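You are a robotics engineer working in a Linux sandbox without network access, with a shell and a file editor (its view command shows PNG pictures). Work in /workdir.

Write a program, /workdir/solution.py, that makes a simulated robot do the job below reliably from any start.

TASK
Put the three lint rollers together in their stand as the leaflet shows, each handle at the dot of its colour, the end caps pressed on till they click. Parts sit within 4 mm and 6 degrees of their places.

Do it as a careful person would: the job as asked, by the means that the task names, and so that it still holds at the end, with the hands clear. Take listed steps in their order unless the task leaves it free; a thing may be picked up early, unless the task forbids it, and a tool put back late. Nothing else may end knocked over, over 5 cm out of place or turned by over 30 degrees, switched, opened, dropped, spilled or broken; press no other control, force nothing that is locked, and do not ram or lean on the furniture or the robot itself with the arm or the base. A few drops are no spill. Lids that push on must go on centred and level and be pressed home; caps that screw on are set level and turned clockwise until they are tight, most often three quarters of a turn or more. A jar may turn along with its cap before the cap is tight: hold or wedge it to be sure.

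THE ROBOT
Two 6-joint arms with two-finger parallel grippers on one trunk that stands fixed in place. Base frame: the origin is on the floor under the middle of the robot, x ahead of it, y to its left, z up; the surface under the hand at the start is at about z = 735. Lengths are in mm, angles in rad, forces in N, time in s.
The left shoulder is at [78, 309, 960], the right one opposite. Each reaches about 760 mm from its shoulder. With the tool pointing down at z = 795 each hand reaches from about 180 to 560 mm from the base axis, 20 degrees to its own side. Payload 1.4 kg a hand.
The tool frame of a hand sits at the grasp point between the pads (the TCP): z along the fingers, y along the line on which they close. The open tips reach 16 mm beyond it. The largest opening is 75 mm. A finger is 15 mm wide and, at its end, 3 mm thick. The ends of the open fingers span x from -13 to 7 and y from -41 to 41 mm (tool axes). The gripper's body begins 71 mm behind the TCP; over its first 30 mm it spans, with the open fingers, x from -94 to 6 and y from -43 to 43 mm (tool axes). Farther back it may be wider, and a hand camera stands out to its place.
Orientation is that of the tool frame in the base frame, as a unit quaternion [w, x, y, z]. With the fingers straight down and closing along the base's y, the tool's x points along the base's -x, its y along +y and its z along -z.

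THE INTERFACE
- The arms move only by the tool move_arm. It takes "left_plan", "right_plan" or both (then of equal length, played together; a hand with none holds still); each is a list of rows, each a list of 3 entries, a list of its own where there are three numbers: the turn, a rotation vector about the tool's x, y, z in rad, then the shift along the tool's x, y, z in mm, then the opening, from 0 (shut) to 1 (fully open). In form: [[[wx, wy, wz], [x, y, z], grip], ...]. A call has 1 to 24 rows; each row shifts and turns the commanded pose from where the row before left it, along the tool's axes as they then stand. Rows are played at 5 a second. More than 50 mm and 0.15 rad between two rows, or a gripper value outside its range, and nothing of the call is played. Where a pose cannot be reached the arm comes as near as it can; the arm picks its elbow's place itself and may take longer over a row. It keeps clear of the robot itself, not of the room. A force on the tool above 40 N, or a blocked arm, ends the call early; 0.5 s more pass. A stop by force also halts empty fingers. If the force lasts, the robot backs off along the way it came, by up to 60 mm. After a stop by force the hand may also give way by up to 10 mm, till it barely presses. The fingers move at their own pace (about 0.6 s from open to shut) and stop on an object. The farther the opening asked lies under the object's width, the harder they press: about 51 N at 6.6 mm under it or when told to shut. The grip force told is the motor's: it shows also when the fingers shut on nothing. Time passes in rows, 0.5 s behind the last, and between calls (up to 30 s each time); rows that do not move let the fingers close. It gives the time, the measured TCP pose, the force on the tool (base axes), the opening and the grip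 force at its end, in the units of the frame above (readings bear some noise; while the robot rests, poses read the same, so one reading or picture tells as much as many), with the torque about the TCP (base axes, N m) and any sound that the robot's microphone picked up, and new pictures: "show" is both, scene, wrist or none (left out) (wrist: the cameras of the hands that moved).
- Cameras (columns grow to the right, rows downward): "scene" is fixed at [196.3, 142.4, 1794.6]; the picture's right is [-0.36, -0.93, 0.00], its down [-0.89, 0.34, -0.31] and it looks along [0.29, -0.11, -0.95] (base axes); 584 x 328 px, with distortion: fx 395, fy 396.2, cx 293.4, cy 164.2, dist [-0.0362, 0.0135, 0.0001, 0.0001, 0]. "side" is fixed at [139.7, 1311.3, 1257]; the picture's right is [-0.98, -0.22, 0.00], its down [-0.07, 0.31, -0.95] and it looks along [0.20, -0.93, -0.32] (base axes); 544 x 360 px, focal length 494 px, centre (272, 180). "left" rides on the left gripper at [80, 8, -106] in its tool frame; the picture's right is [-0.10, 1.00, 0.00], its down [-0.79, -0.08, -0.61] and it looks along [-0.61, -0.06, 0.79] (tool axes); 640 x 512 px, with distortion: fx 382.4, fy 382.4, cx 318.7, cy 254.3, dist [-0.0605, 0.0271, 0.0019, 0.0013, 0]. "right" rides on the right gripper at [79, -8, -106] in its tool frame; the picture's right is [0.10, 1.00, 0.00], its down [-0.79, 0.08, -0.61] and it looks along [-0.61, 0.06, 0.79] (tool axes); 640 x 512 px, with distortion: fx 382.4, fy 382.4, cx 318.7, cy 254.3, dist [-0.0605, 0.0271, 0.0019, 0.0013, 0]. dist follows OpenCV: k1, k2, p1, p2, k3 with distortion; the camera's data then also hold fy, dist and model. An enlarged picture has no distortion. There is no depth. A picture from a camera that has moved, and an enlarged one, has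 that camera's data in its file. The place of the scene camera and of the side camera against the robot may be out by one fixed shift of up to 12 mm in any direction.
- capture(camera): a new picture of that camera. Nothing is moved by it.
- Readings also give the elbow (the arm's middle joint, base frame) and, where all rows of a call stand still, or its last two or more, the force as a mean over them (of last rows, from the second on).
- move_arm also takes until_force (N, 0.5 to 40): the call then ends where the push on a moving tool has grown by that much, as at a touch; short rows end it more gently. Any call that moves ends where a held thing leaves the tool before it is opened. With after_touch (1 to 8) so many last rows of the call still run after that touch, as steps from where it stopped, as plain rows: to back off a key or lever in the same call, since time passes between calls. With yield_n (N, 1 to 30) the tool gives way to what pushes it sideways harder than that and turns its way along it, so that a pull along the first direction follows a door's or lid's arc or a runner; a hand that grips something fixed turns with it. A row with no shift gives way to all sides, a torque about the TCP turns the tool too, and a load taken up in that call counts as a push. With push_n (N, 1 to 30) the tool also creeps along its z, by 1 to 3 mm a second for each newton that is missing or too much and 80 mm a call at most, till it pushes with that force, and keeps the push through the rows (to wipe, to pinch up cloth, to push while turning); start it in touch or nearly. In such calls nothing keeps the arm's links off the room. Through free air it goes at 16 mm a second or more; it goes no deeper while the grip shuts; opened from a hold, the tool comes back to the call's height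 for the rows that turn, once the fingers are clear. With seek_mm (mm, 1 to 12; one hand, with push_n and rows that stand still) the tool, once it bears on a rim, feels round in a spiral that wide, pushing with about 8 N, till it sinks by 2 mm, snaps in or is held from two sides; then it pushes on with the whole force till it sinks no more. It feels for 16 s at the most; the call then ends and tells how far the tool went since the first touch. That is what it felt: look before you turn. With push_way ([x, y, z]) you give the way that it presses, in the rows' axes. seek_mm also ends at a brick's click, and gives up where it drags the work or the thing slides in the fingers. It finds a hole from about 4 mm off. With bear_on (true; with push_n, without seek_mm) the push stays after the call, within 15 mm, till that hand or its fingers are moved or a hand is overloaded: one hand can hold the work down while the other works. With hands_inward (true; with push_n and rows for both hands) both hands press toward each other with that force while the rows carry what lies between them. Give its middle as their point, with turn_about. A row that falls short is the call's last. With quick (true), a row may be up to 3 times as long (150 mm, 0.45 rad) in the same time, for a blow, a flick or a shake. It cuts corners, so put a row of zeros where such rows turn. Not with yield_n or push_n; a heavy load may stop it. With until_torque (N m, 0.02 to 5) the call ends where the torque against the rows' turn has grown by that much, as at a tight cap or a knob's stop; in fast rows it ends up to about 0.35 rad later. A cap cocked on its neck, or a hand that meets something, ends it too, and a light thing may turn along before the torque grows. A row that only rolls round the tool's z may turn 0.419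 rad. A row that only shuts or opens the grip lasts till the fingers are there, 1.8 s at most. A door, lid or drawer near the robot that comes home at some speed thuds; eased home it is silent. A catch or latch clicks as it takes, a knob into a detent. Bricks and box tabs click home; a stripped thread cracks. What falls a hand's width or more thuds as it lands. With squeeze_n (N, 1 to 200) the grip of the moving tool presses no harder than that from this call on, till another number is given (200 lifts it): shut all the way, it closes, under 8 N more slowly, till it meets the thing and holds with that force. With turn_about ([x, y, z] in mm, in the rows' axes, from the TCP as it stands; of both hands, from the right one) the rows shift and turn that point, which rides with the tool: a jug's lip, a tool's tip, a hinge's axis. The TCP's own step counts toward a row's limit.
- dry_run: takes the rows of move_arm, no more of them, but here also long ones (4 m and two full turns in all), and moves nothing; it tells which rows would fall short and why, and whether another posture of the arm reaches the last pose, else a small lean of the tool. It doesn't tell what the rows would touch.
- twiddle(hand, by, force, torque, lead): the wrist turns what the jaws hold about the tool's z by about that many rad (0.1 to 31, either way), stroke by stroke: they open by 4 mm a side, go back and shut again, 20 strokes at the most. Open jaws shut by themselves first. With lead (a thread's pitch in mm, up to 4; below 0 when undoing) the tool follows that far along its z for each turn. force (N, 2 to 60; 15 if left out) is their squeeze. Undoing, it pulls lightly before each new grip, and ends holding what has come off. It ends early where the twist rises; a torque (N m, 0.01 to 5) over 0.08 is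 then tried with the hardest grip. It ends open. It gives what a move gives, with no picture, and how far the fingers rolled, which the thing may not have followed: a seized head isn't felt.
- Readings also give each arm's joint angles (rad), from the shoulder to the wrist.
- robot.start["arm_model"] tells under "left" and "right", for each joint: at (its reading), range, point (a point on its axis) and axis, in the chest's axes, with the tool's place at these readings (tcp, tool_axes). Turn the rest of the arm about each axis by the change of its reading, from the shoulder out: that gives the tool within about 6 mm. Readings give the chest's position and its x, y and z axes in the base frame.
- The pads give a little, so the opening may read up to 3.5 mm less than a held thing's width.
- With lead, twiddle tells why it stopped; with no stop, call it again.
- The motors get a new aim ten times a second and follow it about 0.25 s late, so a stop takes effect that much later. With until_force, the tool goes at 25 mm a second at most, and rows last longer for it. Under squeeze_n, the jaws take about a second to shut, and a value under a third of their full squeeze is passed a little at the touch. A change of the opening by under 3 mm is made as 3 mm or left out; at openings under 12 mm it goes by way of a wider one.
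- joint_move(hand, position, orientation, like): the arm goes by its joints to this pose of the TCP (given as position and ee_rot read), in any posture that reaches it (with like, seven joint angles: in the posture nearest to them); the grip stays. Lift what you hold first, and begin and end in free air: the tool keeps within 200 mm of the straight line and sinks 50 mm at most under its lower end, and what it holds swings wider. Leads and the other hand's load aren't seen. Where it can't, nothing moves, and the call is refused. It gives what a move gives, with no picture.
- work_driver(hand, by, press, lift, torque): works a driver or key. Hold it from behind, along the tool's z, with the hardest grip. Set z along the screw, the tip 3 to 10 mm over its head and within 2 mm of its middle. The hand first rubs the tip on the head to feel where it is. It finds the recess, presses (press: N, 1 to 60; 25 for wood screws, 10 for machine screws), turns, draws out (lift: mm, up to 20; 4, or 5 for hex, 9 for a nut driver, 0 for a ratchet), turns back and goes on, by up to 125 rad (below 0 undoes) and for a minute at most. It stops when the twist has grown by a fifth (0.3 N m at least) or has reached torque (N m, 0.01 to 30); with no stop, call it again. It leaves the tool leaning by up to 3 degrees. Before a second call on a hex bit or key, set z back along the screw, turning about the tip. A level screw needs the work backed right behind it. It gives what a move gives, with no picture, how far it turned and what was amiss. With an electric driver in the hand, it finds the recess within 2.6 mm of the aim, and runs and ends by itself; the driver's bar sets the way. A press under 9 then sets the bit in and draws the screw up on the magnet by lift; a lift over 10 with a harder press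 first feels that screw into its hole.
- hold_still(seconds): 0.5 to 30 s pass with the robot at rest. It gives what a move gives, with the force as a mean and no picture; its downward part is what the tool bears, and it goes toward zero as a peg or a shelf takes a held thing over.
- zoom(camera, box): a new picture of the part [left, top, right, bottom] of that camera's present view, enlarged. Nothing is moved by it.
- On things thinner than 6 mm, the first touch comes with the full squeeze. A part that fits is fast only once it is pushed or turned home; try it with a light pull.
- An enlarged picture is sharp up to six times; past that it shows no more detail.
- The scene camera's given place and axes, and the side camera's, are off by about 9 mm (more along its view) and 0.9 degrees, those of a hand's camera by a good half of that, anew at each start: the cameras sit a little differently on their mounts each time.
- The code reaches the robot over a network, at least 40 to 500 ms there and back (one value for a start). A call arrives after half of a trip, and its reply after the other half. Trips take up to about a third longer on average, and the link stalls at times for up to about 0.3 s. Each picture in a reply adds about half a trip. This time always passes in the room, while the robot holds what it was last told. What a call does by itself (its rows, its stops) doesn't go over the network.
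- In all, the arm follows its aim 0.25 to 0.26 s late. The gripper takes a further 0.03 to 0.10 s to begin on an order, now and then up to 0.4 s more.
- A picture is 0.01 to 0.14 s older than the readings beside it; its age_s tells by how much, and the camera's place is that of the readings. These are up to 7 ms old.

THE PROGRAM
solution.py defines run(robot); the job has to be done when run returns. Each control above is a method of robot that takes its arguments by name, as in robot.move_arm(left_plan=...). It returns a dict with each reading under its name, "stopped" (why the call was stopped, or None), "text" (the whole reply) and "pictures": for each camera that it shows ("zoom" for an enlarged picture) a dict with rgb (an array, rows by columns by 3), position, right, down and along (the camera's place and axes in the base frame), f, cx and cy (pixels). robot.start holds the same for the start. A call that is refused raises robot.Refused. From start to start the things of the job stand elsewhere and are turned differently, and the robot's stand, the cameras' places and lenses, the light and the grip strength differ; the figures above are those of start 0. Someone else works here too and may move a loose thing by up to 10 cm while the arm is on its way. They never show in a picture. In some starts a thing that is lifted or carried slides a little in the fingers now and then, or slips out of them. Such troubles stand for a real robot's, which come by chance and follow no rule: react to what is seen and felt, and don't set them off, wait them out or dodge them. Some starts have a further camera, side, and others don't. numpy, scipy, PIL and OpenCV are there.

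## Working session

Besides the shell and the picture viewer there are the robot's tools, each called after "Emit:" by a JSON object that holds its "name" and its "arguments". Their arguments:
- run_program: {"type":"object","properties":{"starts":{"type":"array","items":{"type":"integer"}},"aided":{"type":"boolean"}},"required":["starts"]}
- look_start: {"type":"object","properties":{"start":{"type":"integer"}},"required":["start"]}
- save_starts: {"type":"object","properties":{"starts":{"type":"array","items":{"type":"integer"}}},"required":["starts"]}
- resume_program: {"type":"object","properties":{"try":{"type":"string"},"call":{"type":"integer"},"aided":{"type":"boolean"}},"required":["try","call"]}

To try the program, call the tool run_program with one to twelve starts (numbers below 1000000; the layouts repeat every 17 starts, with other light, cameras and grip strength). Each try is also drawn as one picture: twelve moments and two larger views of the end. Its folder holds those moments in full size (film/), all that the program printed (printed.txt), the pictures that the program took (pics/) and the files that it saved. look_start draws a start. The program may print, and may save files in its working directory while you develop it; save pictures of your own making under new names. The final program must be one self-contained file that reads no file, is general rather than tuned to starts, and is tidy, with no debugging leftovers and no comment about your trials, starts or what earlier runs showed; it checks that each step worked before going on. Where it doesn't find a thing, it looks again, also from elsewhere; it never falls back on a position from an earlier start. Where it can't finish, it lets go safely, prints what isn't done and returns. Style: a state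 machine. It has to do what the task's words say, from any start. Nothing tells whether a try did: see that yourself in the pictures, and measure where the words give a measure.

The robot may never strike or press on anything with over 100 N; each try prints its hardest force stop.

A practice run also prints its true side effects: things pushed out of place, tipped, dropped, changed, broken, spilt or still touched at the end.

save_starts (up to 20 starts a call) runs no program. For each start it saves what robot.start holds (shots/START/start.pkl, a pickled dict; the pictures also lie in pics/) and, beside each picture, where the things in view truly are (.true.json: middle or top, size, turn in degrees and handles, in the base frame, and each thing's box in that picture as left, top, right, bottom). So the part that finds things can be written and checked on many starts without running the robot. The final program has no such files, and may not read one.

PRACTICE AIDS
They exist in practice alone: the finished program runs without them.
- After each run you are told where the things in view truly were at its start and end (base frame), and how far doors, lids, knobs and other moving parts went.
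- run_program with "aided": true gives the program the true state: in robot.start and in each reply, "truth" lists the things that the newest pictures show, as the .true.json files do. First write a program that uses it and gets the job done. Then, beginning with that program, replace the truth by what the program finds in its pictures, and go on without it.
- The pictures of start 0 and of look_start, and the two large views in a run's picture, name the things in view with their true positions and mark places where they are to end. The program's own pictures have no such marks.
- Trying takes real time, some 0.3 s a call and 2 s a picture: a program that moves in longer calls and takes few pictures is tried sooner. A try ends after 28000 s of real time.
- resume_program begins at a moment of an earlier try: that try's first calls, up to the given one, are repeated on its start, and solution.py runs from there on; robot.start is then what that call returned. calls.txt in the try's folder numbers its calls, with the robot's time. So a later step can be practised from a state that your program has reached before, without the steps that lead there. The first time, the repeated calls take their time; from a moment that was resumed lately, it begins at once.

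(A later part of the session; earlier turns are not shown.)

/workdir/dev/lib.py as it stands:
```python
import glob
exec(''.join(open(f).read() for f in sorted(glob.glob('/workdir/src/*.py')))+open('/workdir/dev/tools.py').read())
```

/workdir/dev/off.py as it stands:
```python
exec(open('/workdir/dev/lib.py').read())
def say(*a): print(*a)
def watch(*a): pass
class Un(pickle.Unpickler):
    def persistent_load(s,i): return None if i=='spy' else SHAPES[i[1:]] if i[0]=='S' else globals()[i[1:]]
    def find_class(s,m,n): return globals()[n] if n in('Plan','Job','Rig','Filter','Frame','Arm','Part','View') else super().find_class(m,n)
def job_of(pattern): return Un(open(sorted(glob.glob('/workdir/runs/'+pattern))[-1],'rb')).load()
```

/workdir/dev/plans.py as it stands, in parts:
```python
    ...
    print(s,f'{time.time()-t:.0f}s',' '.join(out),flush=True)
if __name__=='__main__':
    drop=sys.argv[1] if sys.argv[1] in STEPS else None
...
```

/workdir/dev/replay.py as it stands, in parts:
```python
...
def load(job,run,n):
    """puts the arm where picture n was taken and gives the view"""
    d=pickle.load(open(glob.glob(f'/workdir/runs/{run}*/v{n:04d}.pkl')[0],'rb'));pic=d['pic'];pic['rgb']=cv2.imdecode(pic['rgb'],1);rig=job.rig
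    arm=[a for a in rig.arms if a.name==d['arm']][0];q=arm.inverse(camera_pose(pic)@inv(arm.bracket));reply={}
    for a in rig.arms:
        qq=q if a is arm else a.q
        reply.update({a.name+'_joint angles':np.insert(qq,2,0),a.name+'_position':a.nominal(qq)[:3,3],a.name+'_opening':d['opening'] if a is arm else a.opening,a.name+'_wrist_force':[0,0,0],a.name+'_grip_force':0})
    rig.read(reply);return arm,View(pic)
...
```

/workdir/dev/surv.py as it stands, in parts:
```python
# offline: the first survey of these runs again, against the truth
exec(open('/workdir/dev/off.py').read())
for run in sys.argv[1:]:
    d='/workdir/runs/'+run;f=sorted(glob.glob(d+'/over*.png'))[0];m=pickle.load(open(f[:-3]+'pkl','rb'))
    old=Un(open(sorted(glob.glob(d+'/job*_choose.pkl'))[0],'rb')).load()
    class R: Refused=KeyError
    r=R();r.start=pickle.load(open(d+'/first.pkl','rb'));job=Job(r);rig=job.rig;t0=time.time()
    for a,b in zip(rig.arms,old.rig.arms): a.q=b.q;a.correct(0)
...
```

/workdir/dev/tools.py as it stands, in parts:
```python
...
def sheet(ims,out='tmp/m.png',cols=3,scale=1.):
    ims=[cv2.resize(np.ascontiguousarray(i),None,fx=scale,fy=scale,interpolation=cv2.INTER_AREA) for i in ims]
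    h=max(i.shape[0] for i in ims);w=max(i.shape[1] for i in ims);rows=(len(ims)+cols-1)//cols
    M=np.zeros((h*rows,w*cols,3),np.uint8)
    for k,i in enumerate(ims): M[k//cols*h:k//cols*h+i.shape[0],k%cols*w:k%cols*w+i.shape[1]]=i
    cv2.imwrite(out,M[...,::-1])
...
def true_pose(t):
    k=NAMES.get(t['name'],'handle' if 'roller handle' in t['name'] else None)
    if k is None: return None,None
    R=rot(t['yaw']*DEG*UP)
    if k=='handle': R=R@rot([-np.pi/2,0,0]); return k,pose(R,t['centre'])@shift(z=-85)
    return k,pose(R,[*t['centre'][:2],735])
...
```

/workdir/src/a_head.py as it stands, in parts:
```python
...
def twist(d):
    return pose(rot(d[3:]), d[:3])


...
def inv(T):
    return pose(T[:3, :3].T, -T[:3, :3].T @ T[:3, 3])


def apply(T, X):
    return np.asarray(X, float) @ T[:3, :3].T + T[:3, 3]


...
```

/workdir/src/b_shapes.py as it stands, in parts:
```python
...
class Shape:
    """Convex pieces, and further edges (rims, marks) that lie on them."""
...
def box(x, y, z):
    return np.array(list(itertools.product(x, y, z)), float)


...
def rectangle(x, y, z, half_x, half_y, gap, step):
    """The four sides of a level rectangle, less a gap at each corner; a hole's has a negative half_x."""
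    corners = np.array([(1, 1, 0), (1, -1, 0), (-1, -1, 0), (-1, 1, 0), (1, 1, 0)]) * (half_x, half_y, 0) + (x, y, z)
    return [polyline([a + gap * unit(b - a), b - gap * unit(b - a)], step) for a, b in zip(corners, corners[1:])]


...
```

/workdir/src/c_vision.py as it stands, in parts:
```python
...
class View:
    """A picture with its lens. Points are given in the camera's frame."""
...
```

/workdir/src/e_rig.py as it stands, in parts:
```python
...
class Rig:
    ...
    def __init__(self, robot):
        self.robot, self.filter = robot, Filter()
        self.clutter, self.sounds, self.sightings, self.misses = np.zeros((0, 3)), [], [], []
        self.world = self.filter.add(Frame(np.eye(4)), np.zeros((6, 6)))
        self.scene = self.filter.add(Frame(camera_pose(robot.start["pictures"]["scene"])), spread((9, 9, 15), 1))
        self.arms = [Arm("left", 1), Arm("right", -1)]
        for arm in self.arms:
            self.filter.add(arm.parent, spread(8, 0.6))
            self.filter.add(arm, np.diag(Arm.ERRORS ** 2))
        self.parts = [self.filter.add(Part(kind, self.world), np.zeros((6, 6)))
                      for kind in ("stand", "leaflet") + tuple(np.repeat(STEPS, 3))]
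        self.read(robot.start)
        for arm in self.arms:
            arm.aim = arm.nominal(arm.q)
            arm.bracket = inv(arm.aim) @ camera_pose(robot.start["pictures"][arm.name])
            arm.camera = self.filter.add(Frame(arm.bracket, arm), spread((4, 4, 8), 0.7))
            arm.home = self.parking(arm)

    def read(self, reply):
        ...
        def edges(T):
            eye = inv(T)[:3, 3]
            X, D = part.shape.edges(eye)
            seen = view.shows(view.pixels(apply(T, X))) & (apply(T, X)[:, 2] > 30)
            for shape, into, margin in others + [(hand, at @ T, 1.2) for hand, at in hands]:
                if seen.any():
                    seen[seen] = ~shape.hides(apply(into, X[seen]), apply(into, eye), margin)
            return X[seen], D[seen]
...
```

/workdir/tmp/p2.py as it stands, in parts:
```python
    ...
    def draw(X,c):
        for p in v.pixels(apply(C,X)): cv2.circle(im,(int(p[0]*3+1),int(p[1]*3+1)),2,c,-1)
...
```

Emit:
{"name": "run_program", "arguments": {"starts": [45,90,99,102,33,46,47,48,49,50,51,52], "aided": true}}

```text
start 45: the program ran to its end; ended at 1075 s after 586 calls; force stops 0; side effects: none; picture: runs/046_start45/film.png
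truly, at the start (base frame, mm): roller stand middle [394.0, 169.0, 758.0], turned -86.0 degrees; red roller handle middle [333.0, 407.0, 744.0], turned -94.0 degrees; roller spool middle [218.0, 223.0, 774.0], turned -178.0 degrees; sticky refill middle [226.0, 146.0, 772.0], turned -144.0 degrees; yellow roller handle middle [360.0, 469.0, 744.0], turned -93.0 degrees; roller spool middle [260.0, -133.0, 774.0], turned 177.0 degrees; sticky refill middle [470.0, -145.0, 772.0], turned 63.0 degrees; blue roller handle middle [360.0, 347.0, 744.0], turned -89.0 degrees; roller spool middle [306.0, 193.0, 774.0], turned 14.0 degrees; sticky refill middle [338.0, -23.0, 772.0], turned 139.0 degrees; roller end cap middle [294.0, 121.0, 741.0], turned 30.0 degrees; roller end cap middle [303.0, 44.0, 741.0], turned -178.0 degrees; roller end cap middle [199.0, -252.0, 741.0], turned -8.0 degrees; pot lid middle [275.0, -250.0, 740.0], turned -90.0 degrees; lint roller leaflet middle [561.0, 271.0, 868.0], turned -89.0 degrees; pot lid middle [350.0, -250.0, 740.0], turned -90.0 degrees
truly, at the end (base frame, mm): roller stand middle [394.0, 169.0, 758.0], turned -86.0 degrees; red roller handle middle [397.0, 242.0, 828.0], turned -86.0 degrees; roller spool middle [401.0, 170.0, 864.0], turned -148.0 degrees; sticky refill middle [397.0, 242.0, 865.0], turned -98.0 degrees; yellow roller handle middle [401.0, 170.0, 828.0], turned -87.0 degrees; roller spool middle [407.0, 98.0, 864.0], turned -105.0 degrees; sticky refill middle [408.0, 98.0, 865.0], turned 36.0 degrees; blue roller handle middle [406.0, 98.0, 828.0], turned -86.0 degrees; roller spool middle [397.0, 242.0, 864.0], turned 77.0 degrees; sticky refill middle [400.0, 171.0, 865.0], turned 144.0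 degrees; roller end cap middle [397.0, 242.0, 911.0], turned 94.0 degrees; roller end cap middle [401.0, 170.0, 911.0], turned -114.0 degrees; roller end cap middle [406.0, 98.0, 911.0], turned 27.0 degrees; toothbrush handle middle [260.0, -610.0, 770.0], turned -90.0 degrees; lip balm middle [255.0, -680.0, 766.0], turned -90.0 degrees; night cream pot middle [255.0, -463.0, 750.0], turned -90.0 degrees
All three rollers are together in their stand.

start 90: the program ran to its end; ended at 1077 s after 631 calls; force stops 0; side effects: none; picture: runs/046_start90/film.png
truly, at the start (base frame, mm): roller stand middle [399.0, 223.0, 758.0], turned -90.0 degrees; red roller handle middle [341.0, 451.0, 744.0], turned -90.0 degrees; roller spool middle [194.0, 484.0, 774.0], turned -105.0 degrees; sticky refill middle [290.0, 278.0, 772.0], turned -137.0 degrees; yellow roller handle middle [322.0, 521.0, 744.0], turned -95.0 degrees; roller spool middle [422.0, -1.0, 774.0], turned -83.0 degrees; sticky refill middle [332.0, 38.0, 772.0], turned 0.0 degrees; blue roller handle middle [319.0, 376.0, 744.0], turned -93.0 degrees; roller spool middle [238.0, 208.0, 774.0], turned -45.0 degrees; sticky refill middle [446.0, -72.0, 772.0], turned -31.0 degrees; roller end cap middle [307.0, 109.0, 741.0], turned -158.0 degrees; roller end cap middle [233.0, 38.0, 741.0], turned -67.0 degrees; roller end cap middle [237.0, -138.0, 741.0], turned -16.0 degrees; lint roller leaflet middle [591.0, 210.0, 868.0], turned -90.0 degrees; pot lid middle [275.0, -200.0, 740.0], turned -90.0 degrees; pot lid middle [350.0, -200.0, 740.0], turned -90.0 degrees
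truly, at the end (base frame, mm): roller stand middle [399.0, 223.0, 758.0], turned -90.0 degrees; red roller handle middle [406.0, 295.0, 828.0], turned -90.0 degrees; roller spool middle [408.0, 151.0, 864.0], turned -155.0 degrees; sticky refill middle [405.0, 295.0, 865.0], turned -63.0 degrees; yellow roller handle middle [408.0, 223.0, 828.0], turned -90.0 degrees; roller spool middle [407.0, 222.0, 864.0], turned -51.0 degrees; sticky refill middle [407.0, 222.0, 865.0], turned 0.0 degrees; blue roller handle middle [408.0, 151.0, 828.0], turned -90.0 degrees; roller spool middle [406.0, 295.0, 864.0], turned -45.0 degrees; sticky refill middle [407.0, 152.0, 865.0], turned -76.0 degrees; roller end cap middle [406.0, 295.0, 911.0], turned -83.0 degrees; roller end cap middle [408.0, 223.0, 911.0], turned 37.0 degrees; roller end cap middle [408.0, 151.0, 911.0], turned 13.0 degrees; toothbrush handle middle [260.0, -560.0, 770.0], turned -90.0 degrees; lip balm middle [255.0, -630.0, 766.0], turned -90.0 degrees; night cream pot middle [255.0, -413.0, 750.0], turned -90.0 degrees
All three rollers are together in their stand.

start 99: the program ran to its end; ended at 1013 s after 699 calls; force stops 0; side effects: none; picture: runs/046_start99/film.png
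truly, at the start (base frame, mm): roller stand middle [393.0, 132.0, 758.0], turned -91.0 degrees; red roller handle middle [372.0, 357.0, 744.0], turned -95.0 degrees; roller spool middle [290.0, 193.0, 774.0], turned 3.0 degrees; sticky refill middle [393.0, -124.0, 772.0], turned 51.0 degrees; yellow roller handle middle [334.0, 421.0, 744.0], turned -89.0 degrees; roller spool middle [207.0, 309.0, 774.0], turned -8.0 degrees; sticky refill middle [288.0, 111.0, 772.0], turned 99.0 degrees; blue roller handle middle [373.0, 283.0, 744.0], turned -90.0 degrees; roller spool middle [227.0, 118.0, 774.0], turned 8.0 degrees; sticky refill middle [521.0, -160.0, 772.0], turned 142.0 degrees; roller end cap middle [329.0, -50.0, 741.0], turned 74.0 degrees; roller end cap middle [186.0, -10.0, 741.0], turned 91.0 degrees; roller end cap middle [318.0, -228.0, 741.0], turned 154.0 degrees; pot lid middle [275.0, -300.0, 740.0], turned -90.0 degrees; pot lid middle [350.0, -300.0, 740.0], turned -90.0 degrees; conditioner bottle middle [430.0, -290.0, 774.0], turned -96.0 degrees
truly, at the end (base frame, mm): roller stand middle [393.0, 132.0, 758.0], turned -91.0 degrees; red roller handle middle [402.0, 203.0, 828.0], turned 89.0 degrees; roller spool middle [402.0, 203.0, 864.0], turned 65.0 degrees; sticky refill middle [401.0, 132.0, 865.0], turned 64.0 degrees; yellow roller handle middle [401.0, 132.0, 828.0], turned -91.0 degrees; roller spool middle [399.0, 60.0, 864.0], turned -87.0 degrees; sticky refill middle [402.0, 203.0, 865.0], turned 177.0 degrees; blue roller handle middle [399.0, 59.0, 828.0], turned -91.0 degrees; roller spool middle [401.0, 132.0, 864.0], turned -5.0 degrees; sticky refill middle [400.0, 60.0, 865.0], turned -167.0 degrees; roller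 end cap middle [402.0, 203.0, 911.0], turned 133.0 degrees; roller end cap middle [401.0, 132.0, 911.0], turned 120.0 degrees; roller end cap middle [399.0, 59.0, 911.0], turned -176.0 degrees; toothbrush handle middle [260.0, -660.0, 770.0], turned -90.0 degrees; night cream pot middle [255.0, -513.0, 750.0], turned -90.0 degrees; lip balm middle [255.0, -730.0, 766.0], turned -90.0 degrees
Trouble: the handle has slipped out of the fingers
Trouble: the handle is not where it was put
All three rollers are together in their stand.

start 102: the program ran to its end; ended at 978 s after 586 calls; force stops 0; side effects: none; picture: runs/046_start102/film.png
truly, at the start (base frame, mm): roller stand middle [540.0, 132.0, 758.0], turned 100.0 degrees; red roller handle middle [515.0, 408.0, 744.0], turned -90.0 degrees; roller spool middle [437.0, 156.0, 774.0], turned 160.0 degrees; sticky refill middle [397.0, -48.0, 772.0], turned -113.0 degrees; yellow roller handle middle [511.0, 469.0, 744.0], turned -86.0 degrees; roller spool middle [402.0, 247.0, 774.0], turned 26.0 degrees; sticky refill middle [356.0, -174.0, 772.0], turned -139.0 degrees; blue roller handle middle [489.0, 330.0, 744.0], turned -80.0 degrees; roller spool middle [485.0, -71.0, 774.0], turned 125.0 degrees; sticky refill middle [651.0, -180.0, 772.0], turned 52.0 degrees; roller end cap middle [428.0, 74.0, 741.0], turned -88.0 degrees; roller end cap middle [356.0, 47.0, 741.0], turned 1.0 degrees; roller end cap middle [563.0, -147.0, 741.0], turned 170.0 degrees; pot lid middle [425.0, -250.0, 740.0], turned -90.0 degrees; bottle cap middle [425.0, -320.0, 747.0], turned -90.0 degrees; pot lid middle [500.0, -250.0, 740.0], turned -90.0 degrees
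truly, at the end (base frame, mm): roller stand middle [540.0, 132.0, 758.0], turned 100.0 degrees; red roller handle middle [544.0, 60.0, 828.0], turned -80.0 degrees; roller spool middle [545.0, 60.0, 864.0], turned -178.0 degrees; sticky refill middle [545.0, 60.0, 865.0], turned -122.0 degrees; yellow roller handle middle [532.0, 131.0, 828.0], turned -81.0 degrees; roller spool middle [533.0, 131.0, 864.0], turned 1.0 degrees; sticky refill middle [520.0, 202.0, 865.0], turned -102.0 degrees; blue roller handle middle [520.0, 202.0, 828.0], turned -80.0 degrees; roller spool middle [521.0, 202.0, 864.0], turned 167.0 degrees; sticky refill middle [534.0, 131.0, 865.0], turned 102.0 degrees; roller end cap middle [544.0, 60.0, 911.0], turned -48.0 degrees; roller end cap middle [532.0, 131.0, 911.0], turned 58.0 degrees; roller end cap middle [520.0, 202.0, 911.0], turned -137.0 degrees; toothbrush handle middle [410.0, -610.0, 770.0], turned -90.0 degrees; lip balm middle [405.0, -680.0, 766.0], turned -90.0 degrees; night cream pot middle [405.0, -463.0, 750.0], turned -90.0 degrees
truly, parts that move: light switch rocker turns from -7 (shut) to 7 (open) degrees: 7 at the start, 7 to 7 on the way, 7 at the end
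Trouble: the handle has slipped out of the fingers
All three rollers are together in their stand.

start 33: the program ran to its end; ended at 865 s after 658 calls; force stops 0; side effects: none; picture: runs/046_start33/film.png
truly, at the start (base frame, mm): roller stand middle [351.0, 170.0, 758.0], turned 85.0 degrees; red roller handle middle [370.0, 405.0, 744.0], turned -86.0 degrees; roller spool middle [201.0, 351.0, 774.0], turned 69.0 degrees; sticky refill middle [259.0, 272.0, 772.0], turned 11.0 degrees; yellow roller handle middle [360.0, 469.0, 744.0], turned -93.0 degrees; roller spool middle [448.0, 83.0, 774.0], turned -94.0 degrees; sticky refill middle [404.0, -138.0, 772.0], turned 16.0 degrees; blue roller handle middle [349.0, 341.0, 744.0], turned -95.0 degrees; roller spool middle [401.0, -5.0, 774.0], turned 180.0 degrees; sticky refill middle [230.0, 152.0, 772.0], turned 84.0 degrees; roller end cap middle [293.0, -5.0, 741.0], turned 157.0 degrees; roller end cap middle [212.0, 41.0, 741.0], turned -164.0 degrees; roller end cap middle [286.0, -144.0, 741.0], turned -161.0 degrees; lint roller leaflet middle [591.0, 160.0, 868.0], turned -90.0 degrees; pot lid middle [275.0, -250.0, 740.0], turned -90.0 degrees; pot lid middle [350.0, -250.0, 740.0], turned -90.0 degrees
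truly, at the end (base frame, mm): roller stand middle [351.0, 170.0, 758.0], turned 85.0 degrees; red roller handle middle [336.0, 99.0, 828.0], turned 84.0 degrees; roller spool middle [201.0, 351.0, 774.0], turned 69.0 degrees; sticky refill middle [342.0, 172.0, 865.0], turned 6.0 degrees; yellow roller handle middle [343.0, 171.0, 828.0], turned -95.0 degrees; roller spool middle [336.0, 99.0, 864.0], turned -81.0 degrees; sticky refill middle [404.0, -138.0, 772.0], turned 16.0 degrees; blue roller handle middle [349.0, 243.0, 828.0], turned -96.0 degrees; roller spool middle [343.0, 171.0, 864.0], turned -170.0 degrees; sticky refill middle [335.0, 100.0, 865.0], turned 111.0 degrees; roller end cap middle [336.0, 99.0, 911.0], turned -177.0 degrees; roller end cap middle [343.0, 171.0, 911.0], turned -64.0 degrees; roller end cap middle [286.0, -144.0, 741.0], turned -161.0 degrees; toothbrush handle middle [260.0, -610.0, 770.0], turned -90.0 degrees; lip balm middle [255.0, -680.0, 766.0], turned -90.0 degrees; wash kit caddy middle [395.0, -555.0, 751.0], turned -90.0 degrees
Trouble: the handle is not where it was put
Trouble: there is no way to take a spool
Trouble: there is no way to take a spool
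Trouble: there is no way to take a spool
Trouble: there is no way to take a spool
Trouble: there is no way to take a spool
Trouble: there is no way to take a spool
Not done: spool of roller 3, refill of roller 3, cap of roller 3

start 46: the program ran to its end; ended at 642 s after 529 calls; force stops 0; side effects: none; picture: runs/046_start46/film.png
truly, at the start (base frame, mm): roller stand middle [411.0, 230.0, 758.0], turned -101.0 degrees; red roller handle middle [355.0, 457.0, 744.0], turned -87.0 degrees; roller spool middle [220.0, 330.0, 774.0], turned -168.0 degrees; sticky refill middle [452.0, -31.0, 772.0], turned -165.0 degrees; yellow roller handle middle [360.0, 519.0, 744.0], turned -93.0 degrees; roller spool middle [218.0, 487.0, 774.0], turned -178.0 degrees; sticky refill middle [346.0, -94.0, 772.0], turned -21.0 degrees; blue roller handle middle [347.0, 391.0, 744.0], turned -92.0 degrees; roller spool middle [289.0, 278.0, 774.0], turned -43.0 degrees; sticky refill middle [346.0, -8.0, 772.0], turned -180.0 degrees; roller end cap middle [297.0, 78.0, 741.0], turned -154.0 degrees; roller end cap middle [204.0, -103.0, 741.0], turned -101.0 degrees; roller end cap middle [268.0, -36.0, 741.0], turned 170.0 degrees; conditioner bottle middle [430.0, -190.0, 774.0], turned -96.0 degrees; pot lid middle [350.0, -200.0, 740.0], turned -90.0 degrees; pot lid middle [275.0, -200.0, 740.0], turned -90.0 degrees
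truly, at the end (base frame, mm): roller stand middle [346.0, 213.0, 758.0], turned -99.0 degrees; red roller handle middle [364.0, 283.0, 828.0], turned -99.0 degrees; roller spool middle [364.0, 284.0, 864.0], turned -68.0 degrees; sticky refill middle [353.0, 212.0, 865.0], turned 172.0 degrees; yellow roller handle middle [354.0, 212.0, 828.0], turned -99.0 degrees; roller spool middle [354.0, 212.0, 864.0], turned 172.0 degrees; sticky refill middle [346.0, -94.0, 772.0], turned -21.0 degrees; blue roller handle middle [342.0, 141.0, 828.0], turned -98.0 degrees; roller spool middle [289.0, 278.0, 774.0], turned -43.0 degrees; sticky refill middle [364.0, 284.0, 865.0], turned -142.0 degrees; roller end cap middle [364.0, 283.0, 911.0], turned -71.0 degrees; roller end cap middle [204.0, -103.0, 741.0], turned -101.0 degrees; roller end cap middle [354.0, 212.0, 911.0], turned -137.0 degrees; toothbrush handle middle [260.0, -560.0, 770.0], turned -90.0 degrees; lip balm middle [255.0, -630.0, 766.0], turned -90.0 degrees; night cream pot middle [255.0, -413.0, 750.0], turned -90.0 degrees
Trouble: the stand is not where it was
Trouble: there is no way to take a spool
Trouble: there is no way to take a spool
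Trouble: there is no way to take a spool
Trouble: there is no way to take a spool
Trouble: there is no way to take a spool
Trouble: there is no way to take a spool
Not done: spool of roller 3, refill of roller 3, cap of roller 3

start 47: the program ran to its end; ended at 1058 s after 664 calls; force stops 0; side effects: none; picture: runs/046_start47/film.png
truly, at the start (base frame, mm): roller stand middle [393.0, 241.0, 758.0], turned -81.0 degrees; red roller handle middle [325.0, 461.0, 744.0], turned -92.0 degrees; roller spool middle [261.0, 282.0, 774.0], turned 26.0 degrees; sticky refill middle [563.0, -72.0, 772.0], turned -113.0 degrees; yellow roller handle middle [360.0, 519.0, 744.0], turned -93.0 degrees; roller spool middle [388.0, 70.0, 774.0], turned -107.0 degrees; sticky refill middle [314.0, 81.0, 772.0], turned 92.0 degrees; blue roller handle middle [347.0, 393.0, 744.0], turned -88.0 degrees; roller spool middle [242.0, 158.0, 774.0], turned -157.0 degrees; sticky refill middle [439.0, -75.0, 772.0], turned -20.0 degrees; roller end cap middle [232.0, 51.0, 741.0], turned 84.0 degrees; roller end cap middle [197.0, -13.0, 741.0], turned -20.0 degrees; roller end cap middle [327.0, -2.0, 741.0], turned -174.0 degrees; conditioner bottle middle [430.0, -190.0, 774.0], turned -96.0 degrees; pot lid middle [350.0, -200.0, 740.0], turned -90.0 degrees; pot lid middle [275.0, -200.0, 740.0], turned -90.0 degrees
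truly, at the end (base frame, mm): roller stand middle [393.0, 241.0, 758.0], turned -81.0 degrees; red roller handle middle [390.0, 313.0, 828.0], turned -81.0 degrees; roller spool middle [390.0, 313.0, 864.0], turned 103.0 degrees; sticky refill middle [412.0, 173.0, 865.0], turned -148.0 degrees; yellow roller handle middle [401.0, 243.0, 828.0], turned -81.0 degrees; roller spool middle [401.0, 242.0, 864.0], turned -79.0 degrees; sticky refill middle [391.0, 313.0, 865.0], turned 146.0 degrees; blue roller handle middle [412.0, 171.0, 828.0], turned -81.0 degrees; roller spool middle [412.0, 172.0, 864.0], turned -57.0 degrees; sticky refill middle [400.0, 241.0, 865.0], turned -25.0 degrees; roller end cap middle [390.0, 313.0, 911.0], turned -158.0 degrees; roller end cap middle [412.0, 171.0, 911.0], turned 80.0 degrees; roller end cap middle [401.0, 243.0, 911.0], turned -120.0 degrees; toothbrush handle middle [260.0, -560.0, 770.0], turned -90.0 degrees; lip balm middle [255.0, -630.0, 766.0], turned -90.0 degrees; night cream pot middle [255.0, -413.0, 750.0], turned -90.0 degrees
Trouble: the handle has slipped out of the fingers
All three rollers are together in their stand.

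start 48: the program ran to its end; ended at 1030 s after 616 calls; force stops 0; side effects: none; picture: runs/046_start48/film.png
truly, at the start (base frame, mm): roller stand middle [393.0, 132.0, 758.0], turned -91.0 degrees; red roller handle middle [372.0, 357.0, 744.0], turned -95.0 degrees; roller spool middle [290.0, 194.0, 774.0], turned 3.0 degrees; sticky refill middle [393.0, -123.0, 772.0], turned 51.0 degrees; yellow roller handle middle [334.0, 421.0, 744.0], turned -89.0 degrees; roller spool middle [207.0, 309.0, 774.0], turned -8.0 degrees; sticky refill middle [288.0, 111.0, 772.0], turned 99.0 degrees; blue roller handle middle [373.0, 283.0, 744.0], turned -90.0 degrees; roller spool middle [227.0, 118.0, 774.0], turned 8.0 degrees; sticky refill middle [522.0, -160.0, 772.0], turned 142.0 degrees; roller end cap middle [329.0, -49.0, 741.0], turned 74.0 degrees; roller end cap middle [318.0, -228.0, 741.0], turned 154.0 degrees; pot lid middle [275.0, -300.0, 740.0], turned -90.0 degrees; pot lid middle [350.0, -300.0, 740.0], turned -90.0 degrees; conditioner bottle middle [430.0, -290.0, 774.0], turned -96.0 degrees; lint roller leaflet middle [583.0, 149.0, 868.0], turned -87.0 degrees
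truly, at the end (base frame, mm): roller stand middle [393.0, 132.0, 758.0], turned -91.0 degrees; red roller handle middle [402.0, 203.0, 828.0], turned -91.0 degrees; roller spool middle [402.0, 203.0, 864.0], turned 64.0 degrees; sticky refill middle [399.0, 132.0, 865.0], turned 52.0 degrees; yellow roller handle middle [401.0, 131.0, 828.0], turned -91.0 degrees; roller spool middle [399.0, 59.0, 864.0], turned 51.0 degrees; sticky refill middle [402.0, 203.0, 865.0], turned 174.0 degrees; blue roller handle middle [399.0, 60.0, 828.0], turned -91.0 degrees; roller spool middle [400.0, 131.0, 864.0], turned -6.0 degrees; sticky refill middle [399.0, 59.0, 865.0], turned 141.0 degrees; roller end cap middle [402.0, 203.0, 911.0], turned 133.0 degrees; roller end cap middle [401.0, 131.0, 911.0], turned 121.0 degrees; roller end cap middle [399.0, 60.0, 911.0], turned -146.0 degrees; toothbrush handle middle [260.0, -660.0, 770.0], turned -90.0 degrees; night cream pot middle [255.0, -513.0, 750.0], turned -90.0 degrees; lip balm middle [255.0, -730.0, 766.0], turned -90.0 degrees
Trouble: a handle is not where it was
All three rollers are together in their stand.

start 49: the program ran to its end; ended at 843 s after 565 calls; force stops 0; side effects: none; picture: runs/046_start49/film.png
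truly, at the start (base frame, mm): roller stand middle [479.0, 189.0, 758.0], turned -127.0 degrees; red roller handle middle [460.0, 412.0, 744.0], turned -88.0 degrees; roller spool middle [342.0, 289.0, 774.0], turned -5.0 degrees; sticky refill middle [540.0, -95.0, 772.0], turned 49.0 degrees; yellow roller handle middle [428.0, 474.0, 744.0], turned -95.0 degrees; roller spool middle [330.0, 122.0, 774.0], turned 59.0 degrees; sticky refill middle [293.0, -76.0, 772.0], turned 88.0 degrees; blue roller handle middle [491.0, 348.0, 744.0], turned -89.0 degrees; roller spool middle [452.0, -73.0, 774.0], turned 136.0 degrees; sticky refill middle [439.0, -158.0, 772.0], turned -107.0 degrees; roller end cap middle [516.0, 2.0, 741.0], turned 12.0 degrees; roller end cap middle [327.0, 29.0, 741.0], turned -117.0 degrees; roller end cap middle [326.0, -168.0, 741.0], turned -144.0 degrees; pot lid middle [375.0, -250.0, 740.0], turned -90.0 degrees; bottle cap middle [375.0, -320.0, 747.0], turned -90.0 degrees; pot lid middle [450.0, -250.0, 740.0], turned -90.0 degrees
truly, at the end (base frame, mm): roller stand middle [479.0, 189.0, 758.0], turned -127.0 degrees; red roller handle middle [528.0, 241.0, 828.0], turned -127.0 degrees; roller spool middle [485.0, 184.0, 864.0], turned -25.0 degrees; sticky refill middle [529.0, 241.0, 865.0], turned 57.0 degrees; yellow roller handle middle [485.0, 184.0, 828.0], turned -126.0 degrees; roller spool middle [528.0, 241.0, 864.0], turned 109.0 degrees; sticky refill middle [484.0, 184.0, 865.0], turned -174.0 degrees; blue roller handle middle [442.0, 126.0, 828.0], turned -127.0 degrees; roller spool middle [443.0, 126.0, 864.0], turned 159.0 degrees; sticky refill middle [443.0, 126.0, 865.0], turned -68.0 degrees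; roller end cap middle [528.0, 241.0, 911.0], turned 19.0 degrees; roller end cap middle [485.0, 184.0, 911.0], turned -79.0 degrees; roller end cap middle [442.0, 126.0, 911.0], turned -76.0 degrees; toothbrush handle middle [360.0, -610.0, 770.0], turned -90.0 degrees; lip balm middle [355.0, -680.0, 766.0], turned -90.0 degrees; night cream pot middle [355.0, -463.0, 750.0], turned -90.0 degrees
Trouble: a refill is not where it was
All three rollers are together in their stand.

start 50: the program ran to its end; ended at 1089 s after 579 calls; force stops 0; side effects: none; picture: runs/046_start50/film.png
truly, at the start (base frame, mm): roller stand middle [351.0, 170.0, 758.0], turned 85.0 degrees; red roller handle middle [370.0, 405.0, 744.0], turned -86.0 degrees; roller spool middle [201.0, 351.0, 774.0], turned 69.0 degrees; sticky refill middle [259.0, 272.0, 772.0], turned 11.0 degrees; yellow roller handle middle [360.0, 469.0, 744.0], turned -93.0 degrees; roller spool middle [448.0, 83.0, 774.0], turned -94.0 degrees; sticky refill middle [404.0, -138.0, 772.0], turned 16.0 degrees; blue roller handle middle [349.0, 341.0, 744.0], turned -95.0 degrees; roller spool middle [401.0, -5.0, 774.0], turned 180.0 degrees; sticky refill middle [230.0, 152.0, 772.0], turned 84.0 degrees; roller end cap middle [293.0, -5.0, 741.0], turned 157.0 degrees; roller end cap middle [212.0, 41.0, 741.0], turned -164.0 degrees; roller end cap middle [286.0, -144.0, 741.0], turned -161.0 degrees; pot lid middle [275.0, -250.0, 740.0], turned -90.0 degrees; pot lid middle [350.0, -250.0, 740.0], turned -90.0 degrees; conditioner bottle middle [430.0, -240.0, 774.0], turned -96.0 degrees
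truly, at the end (base frame, mm): roller stand middle [351.0, 170.0, 758.0], turned 85.0 degrees; red roller handle middle [335.0, 99.0, 828.0], turned -96.0 degrees; roller spool middle [350.0, 243.0, 864.0], turned 146.0 degrees; sticky refill middle [343.0, 172.0, 865.0], turned 5.0 degrees; yellow roller handle middle [342.0, 171.0, 828.0], turned -95.0 degrees; roller spool middle [336.0, 99.0, 864.0], turned -87.0 degrees; sticky refill middle [349.0, 244.0, 865.0], turned 58.0 degrees; blue roller handle middle [349.0, 243.0, 828.0], turned -95.0 degrees; roller spool middle [343.0, 171.0, 864.0], turned -171.0 degrees; sticky refill middle [336.0, 99.0, 865.0], turned 48.0 degrees; roller end cap middle [335.0, 99.0, 911.0], turned 122.0 degrees; roller end cap middle [342.0, 171.0, 911.0], turned -80.0 degrees; roller end cap middle [349.0, 243.0, 911.0], turned -91.0 degrees; toothbrush handle middle [260.0, -610.0, 770.0], turned -90.0 degrees; lip balm middle [255.0, -680.0, 766.0], turned -90.0 degrees; night cream pot middle [255.0, -463.0, 750.0], turned -90.0 degrees
All three rollers are together in their stand.

start 51: the program ran to its end; ended at 944 s after 644 calls; force stops 0; side effects: none; picture: runs/046_start51/film.png
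truly, at the start (base frame, mm): roller stand middle [540.0, 132.0, 758.0], turned 100.0 degrees; red roller handle middle [515.0, 408.0, 744.0], turned -90.0 degrees; roller spool middle [437.0, 156.0, 774.0], turned 160.0 degrees; sticky refill middle [397.0, -49.0, 772.0], turned -113.0 degrees; yellow roller handle middle [511.0, 469.0, 744.0], turned -86.0 degrees; roller spool middle [403.0, 247.0, 774.0], turned 26.0 degrees; sticky refill middle [356.0, -175.0, 772.0], turned -139.0 degrees; blue roller handle middle [489.0, 329.0, 744.0], turned -80.0 degrees; roller spool middle [485.0, -71.0, 774.0], turned 125.0 degrees; sticky refill middle [651.0, -181.0, 772.0], turned 52.0 degrees; roller end cap middle [428.0, 74.0, 741.0], turned -88.0 degrees; roller end cap middle [356.0, 47.0, 741.0], turned 1.0 degrees; roller end cap middle [562.0, -148.0, 741.0], turned 170.0 degrees; pot lid middle [425.0, -250.0, 740.0], turned -90.0 degrees; bottle cap middle [425.0, -320.0, 747.0], turned -90.0 degrees; pot lid middle [500.0, -250.0, 740.0], turned -90.0 degrees
truly, at the end (base frame, mm): roller stand middle [540.0, 132.0, 758.0], turned 100.0 degrees; red roller handle middle [544.0, 61.0, 828.0], turned -80.0 degrees; roller spool middle [544.0, 61.0, 864.0], turned -175.0 degrees; sticky refill middle [544.0, 61.0, 865.0], turned -42.0 degrees; yellow roller handle middle [532.0, 131.0, 828.0], turned -81.0 degrees; roller spool middle [533.0, 131.0, 864.0], turned 19.0 degrees; sticky refill middle [520.0, 202.0, 865.0], turned -113.0 degrees; blue roller handle middle [520.0, 202.0, 828.0], turned -80.0 degrees; roller spool middle [520.0, 202.0, 864.0], turned 150.0 degrees; sticky refill middle [533.0, 131.0, 865.0], turned 107.0 degrees;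 roller end cap middle [544.0, 61.0, 911.0], turned -93.0 degrees; roller end cap middle [532.0, 131.0, 911.0], turned 71.0 degrees; roller end cap middle [520.0, 202.0, 911.0], turned -150.0 degrees; toothbrush handle middle [410.0, -610.0, 770.0], turned -90.0 degrees; lip balm middle [405.0, -680.0, 766.0], turned -90.0 degrees; night cream pot middle [405.0, -463.0, 750.0], turned -90.0 degrees
truly, parts that move: light switch rocker turns from -7 (shut) to 7 (open) degrees: 7 at the start, 7 to 7 on the way, 7 at the end
Trouble: the handle has slipped out of the fingers
All three rollers are together in their stand.

start 52: the program ran to its end; ended at 843 s after 535 calls; force stops 0; side effects: none; picture: runs/046_start52/film.png
truly, at the start (base frame, mm): roller stand middle [373.0, 239.0, 758.0], turned 107.0 degrees; red roller handle middle [489.0, 460.0, 744.0], turned -90.0 degrees; roller spool middle [265.0, 407.0, 774.0], turned -128.0 degrees; sticky refill middle [519.0, -129.0, 772.0], turned 146.0 degrees; yellow roller handle middle [374.0, 517.0, 744.0], turned -94.0 degrees; roller spool middle [483.0, 261.0, 774.0], turned 14.0 degrees; sticky refill middle [241.0, -60.0, 772.0], turned -10.0 degrees; blue roller handle middle [401.0, 398.0, 744.0], turned -92.0 degrees; roller spool middle [426.0, 74.0, 774.0], turned -22.0 degrees; sticky refill middle [482.0, -4.0, 772.0], turned 2.0 degrees; roller end cap middle [260.0, 11.0, 741.0], turned 116.0 degrees; roller end cap middle [380.0, 3.0, 741.0], turned -63.0 degrees; roller end cap middle [398.0, -104.0, 741.0], turned -89.0 degrees; pot lid middle [325.0, -200.0, 740.0], turned -90.0 degrees; pot lid middle [400.0, -200.0, 740.0], turned -90.0 degrees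; bottle cap middle [325.0, -270.0, 747.0], turned -90.0 degrees
truly, at the end (base frame, mm): roller stand middle [373.0, 239.0, 758.0], turned 107.0 degrees; red roller handle middle [386.0, 168.0, 828.0], turned -73.0 degrees; roller spool middle [343.0, 305.0, 864.0], turned 145.0 degrees; sticky refill middle [343.0, 305.0, 865.0], turned 169.0 degrees; yellow roller handle middle [365.0, 237.0, 828.0], turned -73.0 degrees; roller spool middle [386.0, 168.0, 864.0], turned 50.0 degrees; sticky refill middle [365.0, 238.0, 865.0], turned 35.0 degrees; blue roller handle middle [344.0, 306.0, 828.0], turned -73.0 degrees; roller spool middle [365.0, 238.0, 864.0], turned -7.0 degrees; sticky refill middle [386.0, 168.0, 865.0], turned 4.0 degrees; roller end cap middle [365.0, 237.0, 911.0], turned -169.0 degrees; roller end cap middle [386.0, 168.0, 911.0], turned -47.0 degrees; roller end cap middle [344.0, 306.0, 911.0], turned -13.0 degrees; toothbrush handle middle [310.0, -560.0, 770.0], turned -90.0 degrees; lip balm middle [305.0, -630.0, 766.0], turned -90.0 degrees; night cream pot middle [305.0, -413.0, 750.0], turned -90.0 degrees
All three rollers are together in their stand.
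```

```bash
cd /workdir; for s in 33 46 99; do echo "== $s"; grep -n -E 'TROUBLE|plan ' runs/046_start$s/dev.txt | cut -c1-150 | head -24; done; ls runs/046_start33/job*recover* runs/046_start46/job*recover*
```

```text
== 33
17:   plan handle0 [325. 336. 744.] 33.68 left pitch -10 yaw -4 [234. -65. 735.] cpu 1.53
43:   plan handle0 [328. 344. 744.] 38.38 left pitch -10 yaw -4 [327. -78. 735.] cpu 1.78
69:   plan handle0 [316. -67. 820.] 48.46 left pitch 15 yaw -55  cpu 1.56
98:   plan handle1 [346. 404. 744.] 44.32 left pitch 22 yaw 4  cpu 0.10
120:!!!! TROUBLE the handle is not where it was put
136:   plan handle1 [248. 396. 744.] 34.40 left pitch -20 yaw 4 [217. -25. 735.] cpu 0.71
157:   plan handle1 [207. -18. 820.] 42.74 left pitch 22 yaw 5  cpu 2.25
188:   plan handle2 [337. 468. 744.] 32.30 left pitch -0 yaw -2  cpu 0.09
211:   plan handle2 [287. 465. 820.] 46.12 left pitch 15 yaw 6  cpu 1.35
250:   plan spool0 [430.  83. 775.] 44.62 right pitch 30 yaw 46  cpu 2.41
278:   plan spool0 [430.  83. 775.] 44.81 right pitch 30 yaw 46  cpu 2.36
320:   plan spool1 [385.  -5. 775.] 44.94 left pitch 22 yaw -28  cpu 2.74
363:   plan spool2 [179. 348. 775.] -inf None   cpu 0.56
364:!!!! TROUBLE there is no way to take a spool
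376:   plan spool2 [179. 348. 775.] -inf None   cpu 0.58
377:!!!! TROUBLE there is no way to take a spool
389:   plan spool2 [179. 348. 775.] -inf None   cpu 0.58
390:!!!! TROUBLE there is no way to take a spool
402:   plan spool2 [179. 348. 775.] -inf None   cpu 0.56
403:!!!! TROUBLE there is no way to take a spool
415:   plan spool2 [179. 348. 775.] -inf None   cpu 0.59
416:!!!! TROUBLE there is no way to take a spool
428:   plan spool2 [179. 348. 775.] -inf None   cpu 0.58
429:!!!! TROUBLE there is no way to take a spool
== 46
17:   plan handle2 [369. 406. 744.] 39.35 left pitch -0 yaw -2  cpu 0.13
36:   plan handle2 [366. 403. 744.] 39.38 left pitch -0 yaw -1  cpu 0.11
60:   plan handle2 [315. 403. 820.] 48.28 left pitch 15 yaw 7  cpu 1.25
72:!!!! TROUBLE the stand is not where it was
108:   plan handle1 [372. 467. 744.] 47.96 left pitch 15 yaw 5  cpu 0.10
128:   plan handle1 [320. 460. 820.] 48.37 left pitch 15 yaw 17  cpu 1.31
162:   plan handle0 [374. 529. 744.] 42.67 left pitch -0 yaw -2  cpu 0.08
182:   plan handle0 [319. 526. 820.] 47.18 left pitch 15 yaw 11  cpu 1.23
222:   plan spool1 [309. 286. 774.] -inf None   cpu 2.03
223:!!!! TROUBLE there is no way to take a spool
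237:   plan spool2 [239. 337. 774.] 28.55 left pitch -0 yaw -38  cpu 0.99
273:   plan spool0 [233. 494. 774.] 40.29 left pitch 15 yaw -2  cpu 1.46
316:   plan spool1 [309. 286. 774.] -inf None   cpu 2.05
317:!!!! TROUBLE there is no way to take a spool
329:   plan spool1 [309. 286. 774.] -inf None   cpu 2.08
330:!!!! TROUBLE there is no way to take a spool
342:   plan spool1 [309. 286. 774.] -inf None   cpu 2.16
343:!!!! TROUBLE there is no way to take a spool
355:   plan spool1 [309. 286. 774.] -inf None   cpu 2.13
356:!!!! TROUBLE there is no way to take a spool
368:   plan spool1 [309. 286. 774.] -inf None   cpu 2.12
369:!!!! TROUBLE there is no way to take a spool
381:   plan refill1 [373.   1. 773.] 45.43 left pitch 22 yaw -44  cpu 2.45
425:   plan refill0 [480. -19. 773.] 42.79 left pitch 22 yaw -37  cpu 1.73
== 99
17:   plan handle2 [375. 291. 744.] 35.79 left pitch 22 yaw -1  cpu 0.13
38:   plan handle2 [376. 294. 744.] 37.48 left pitch 22 yaw -0  cpu 0.12
61:   plan handle2 [326. 292. 820.] 47.89 left pitch 22 yaw -2  cpu 1.27
90:   plan handle1 [376. 367. 744.] 48.39 left pitch 30 yaw -5  cpu 0.10
102:!!!! TROUBLE the handle has slipped out of the fingers
118:   plan handle1 [375. 367. 744.] 47.50 left pitch 30 yaw -5  cpu 0.10
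142:!!!! TROUBLE the handle is not where it was put
158:   plan handle1 [303. 375. 744.] 14.04 left pitch -20 yaw -5 [261.  -0. 735.] cpu 1.09
179:   plan handle1 [258.   1. 820.] 43.22 left pitch 22 yaw -7  cpu 1.87
213:   plan handle0 [337. 431. 744.] 43.87 left pitch -10 yaw 1  cpu 0.09
243:   plan handle0 [278. 429. 820.] 46.15 left pitch 15 yaw -19  cpu 1.20
282:   plan spool0 [292. 202. 775.] 44.72 left pitch 22 yaw -73  cpu 1.88
321:   plan spool2 [229. 127. 774.] 28.13 left pitch 8 yaw -16  cpu 1.72
362:   plan spool1 [208. 318. 774.] 33.31 left pitch -20 yaw 7 [261.  -1. 735.] cpu 3.32
377:   plan spool1 [260.   1. 774.] 43.05 left pitch 22 yaw -86  cpu 2.08
409:   plan refill2 [290. 121. 773.] 44.29 left pitch 22 yaw -88  cpu 2.41
456:   plan refill1 [ 396. -114.  773.] 42.73 left pitch 22 yaw -66  cpu 1.99
495:   plan refill0 [ 525. -150.  772.] 43.96 right pitch 30 yaw -12  cpu 1.32
514:   plan refill0 [ 526. -150.  772.] 44.14 right pitch 30 yaw -12  cpu 1.24
561:   plan cap0 [332. -39. 741.] 38.78 left pitch 22 yaw -66  cpu 2.44
621:   plan cap1 [189.   1. 741.] 26.93 right pitch -28 yaw -3 [262.  -4. 735.] cpu 3.31
636:   plan cap1 [261.  -5. 741.] 38.16 left pitch 22 yaw -87  cpu 1.99
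694:   plan cap2 [ 321. -218.  741.] 30.96 left pitch 30 yaw -63  cpu 1.34
runs/046_start33/job0139_recover.pkl
runs/046_start33/job0369_recover.pkl
runs/046_start33/job0387_recover.pkl
runs/046_start33/job0405_recover.pkl
runs/046_start33/job0423_recover.pkl
runs/046_start33/job0441_recover.pkl
runs/046_start33/job0459_recover.pkl
runs/046_start46/job0082_recover.pkl
runs/046_start46/job0237_recover.pkl
runs/046_start46/job0310_recover.pkl
runs/046_start46/job0329_recover.pkl
runs/046_start46/job0348_recover.pkl
runs/046_start46/job0367_recover.pkl
runs/046_start46/job0386_recover.pkl
```

```bash
cd /workdir; cat > tmp/t14.py <<'E'
exec(open('/workdir/dev/off.py').read())
from scipy.optimize import least_squares
def true_camera(run):
    d='/workdir/runs/'+run;job=Un(open(sorted(glob.glob(d+'/job*_choose.pkl'))[0],'rb')).load();rig=job.rig
    st=pickle.load(open(d+'/first.pkl','rb'));truth=st['truth'];truth=truth['things'] if isinstance(truth,dict) else truth
    P,Q=[],[]
    for p in rig.parts:
        c=[np.array(t['centre']) for t in truth if true_pose(t)[0]==p.kind]
        if c and not p.lost:
            q=min(c,key=lambda q:np.linalg.norm(q-p.middle))
            if np.linalg.norm(q-p.middle)<45: P.append(p.middle);Q.append(q)
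    P,Q=np.array(P),np.array(Q);C=rig.scene.pose;X=apply(inv(C),P)
    def res(d):
        Y=apply(inv(C@twist(d)),Q);return np.r_[((Y[:,:2]/Y[:,2:]-X[:,:2]/X[:,2:])*X[:,2:]).ravel(),(Y[:,2]-X[:,2])*.2,d[:3]/40,d[3:]/.05]
    r=least_squares(res,np.zeros(6),loss='soft_l1',x_scale=[1,1,1,.001,.001,.001])
    return C@twist(r.x),st,(Q-P).mean(0),np.abs(r.fun[:2*len(P)]).mean()
if __name__=='__main__':
    ims=[];cams={}
    for run in sorted(os.listdir('/workdir/runs')):
        if run[:3] not in('040','041','046') or run=='041_start45': continue
        C,st,off,e=true_camera(run);cams[run]=(C,st['pictures']['scene']);print(run,off,round(e,2),end=' | ')
        if run in('046_start90','046_start33','046_start47','046_start102'):
            v=View(st['pictures']['scene']);S=Shape([box((-160,160),(-440,440),(795,857))],rectangle(0,0,857,160,440,1,10),step=10)
            ims.append(draw(v,inv(C),S.edges(C[:3,3])[0],k=2,r=6))
    pickle.dump(cams,open('/workdir/tmp/cams.pkl','wb'));sheet(ims,'tmp/m.jpg',2,.85)
E
python3 tmp/t14.py
```

```text
040_start0 [-12.47 -13.79  -0.34] 0.2 | 040_start20 [-6.27 -3.58 -0.34] 0.22 | 040_start21 [11.2  -6.71 -0.36] 0.32 | 040_start23 [ 0.    4.02 -0.34] 0.26 | 040_start25 [-5.34  6.47 -0.35] 0.32 | 040_start26 [ 4.86  6.44 -0.34] 0.25 | 040_start27 [ -2.9  -12.06  -0.34] 0.2 | 040_start29 [-15.85 -13.47  -0.35] 0.33 | 041_start0 [-12.45 -13.77  -0.34] 0.2 | 041_start20 [-6.27 -3.58 -0.34] 0.22 | 041_start29 [-15.01 -13.31  -0.35] 0.33 | 041_start30 [ 7.8   2.51 -0.33] 0.3 | 041_start31 [-0.13  7.26 -0.34] 0.2 | 041_start32 [ 1.17  4.8  -0.34] 0.24 | 041_start33 [22.92  9.3  -0.34] 0.37 | 041_start35 [-3.77 -1.25 -0.35] 0.28 | 041_start36 [ 13.58 -14.96  -0.34] 0.24 | 041_start39 [12.76  6.56 -0.35] 0.23 | 041_start41 [ 0.67 -8.92 -0.34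] 0.22 | 046_start102 [-0.97 -3.86 -0.35] 0.34 | 046_start33 [20.95  5.92 -0.35] 0.29 | 046_start45 [ 13.48 -20.6   -0.33] 0.27 | 046_start46 [-24.11 -13.98  -0.35] 0.31 | 046_start47 [-5.93 -8.58 -0.34] 0.26 | 046_start48 [-9.37 -3.88 -0.33] 0.24 | 046_start49 [-5.47  0.94 -0.34] 0.23 | 046_start50 [-8.27 -0.47 -0.36] 0.29 | 046_start51 [  4.14 -13.39  -0.34] 0.24 | 046_start52 [-0.55 -8.99 -0.35] 0.23 | 046_start90 [18.6  -5.72 -0.34] 0.39 | 046_start99 [ -0.63 -10.38  -0.35] 0.35 | 
```

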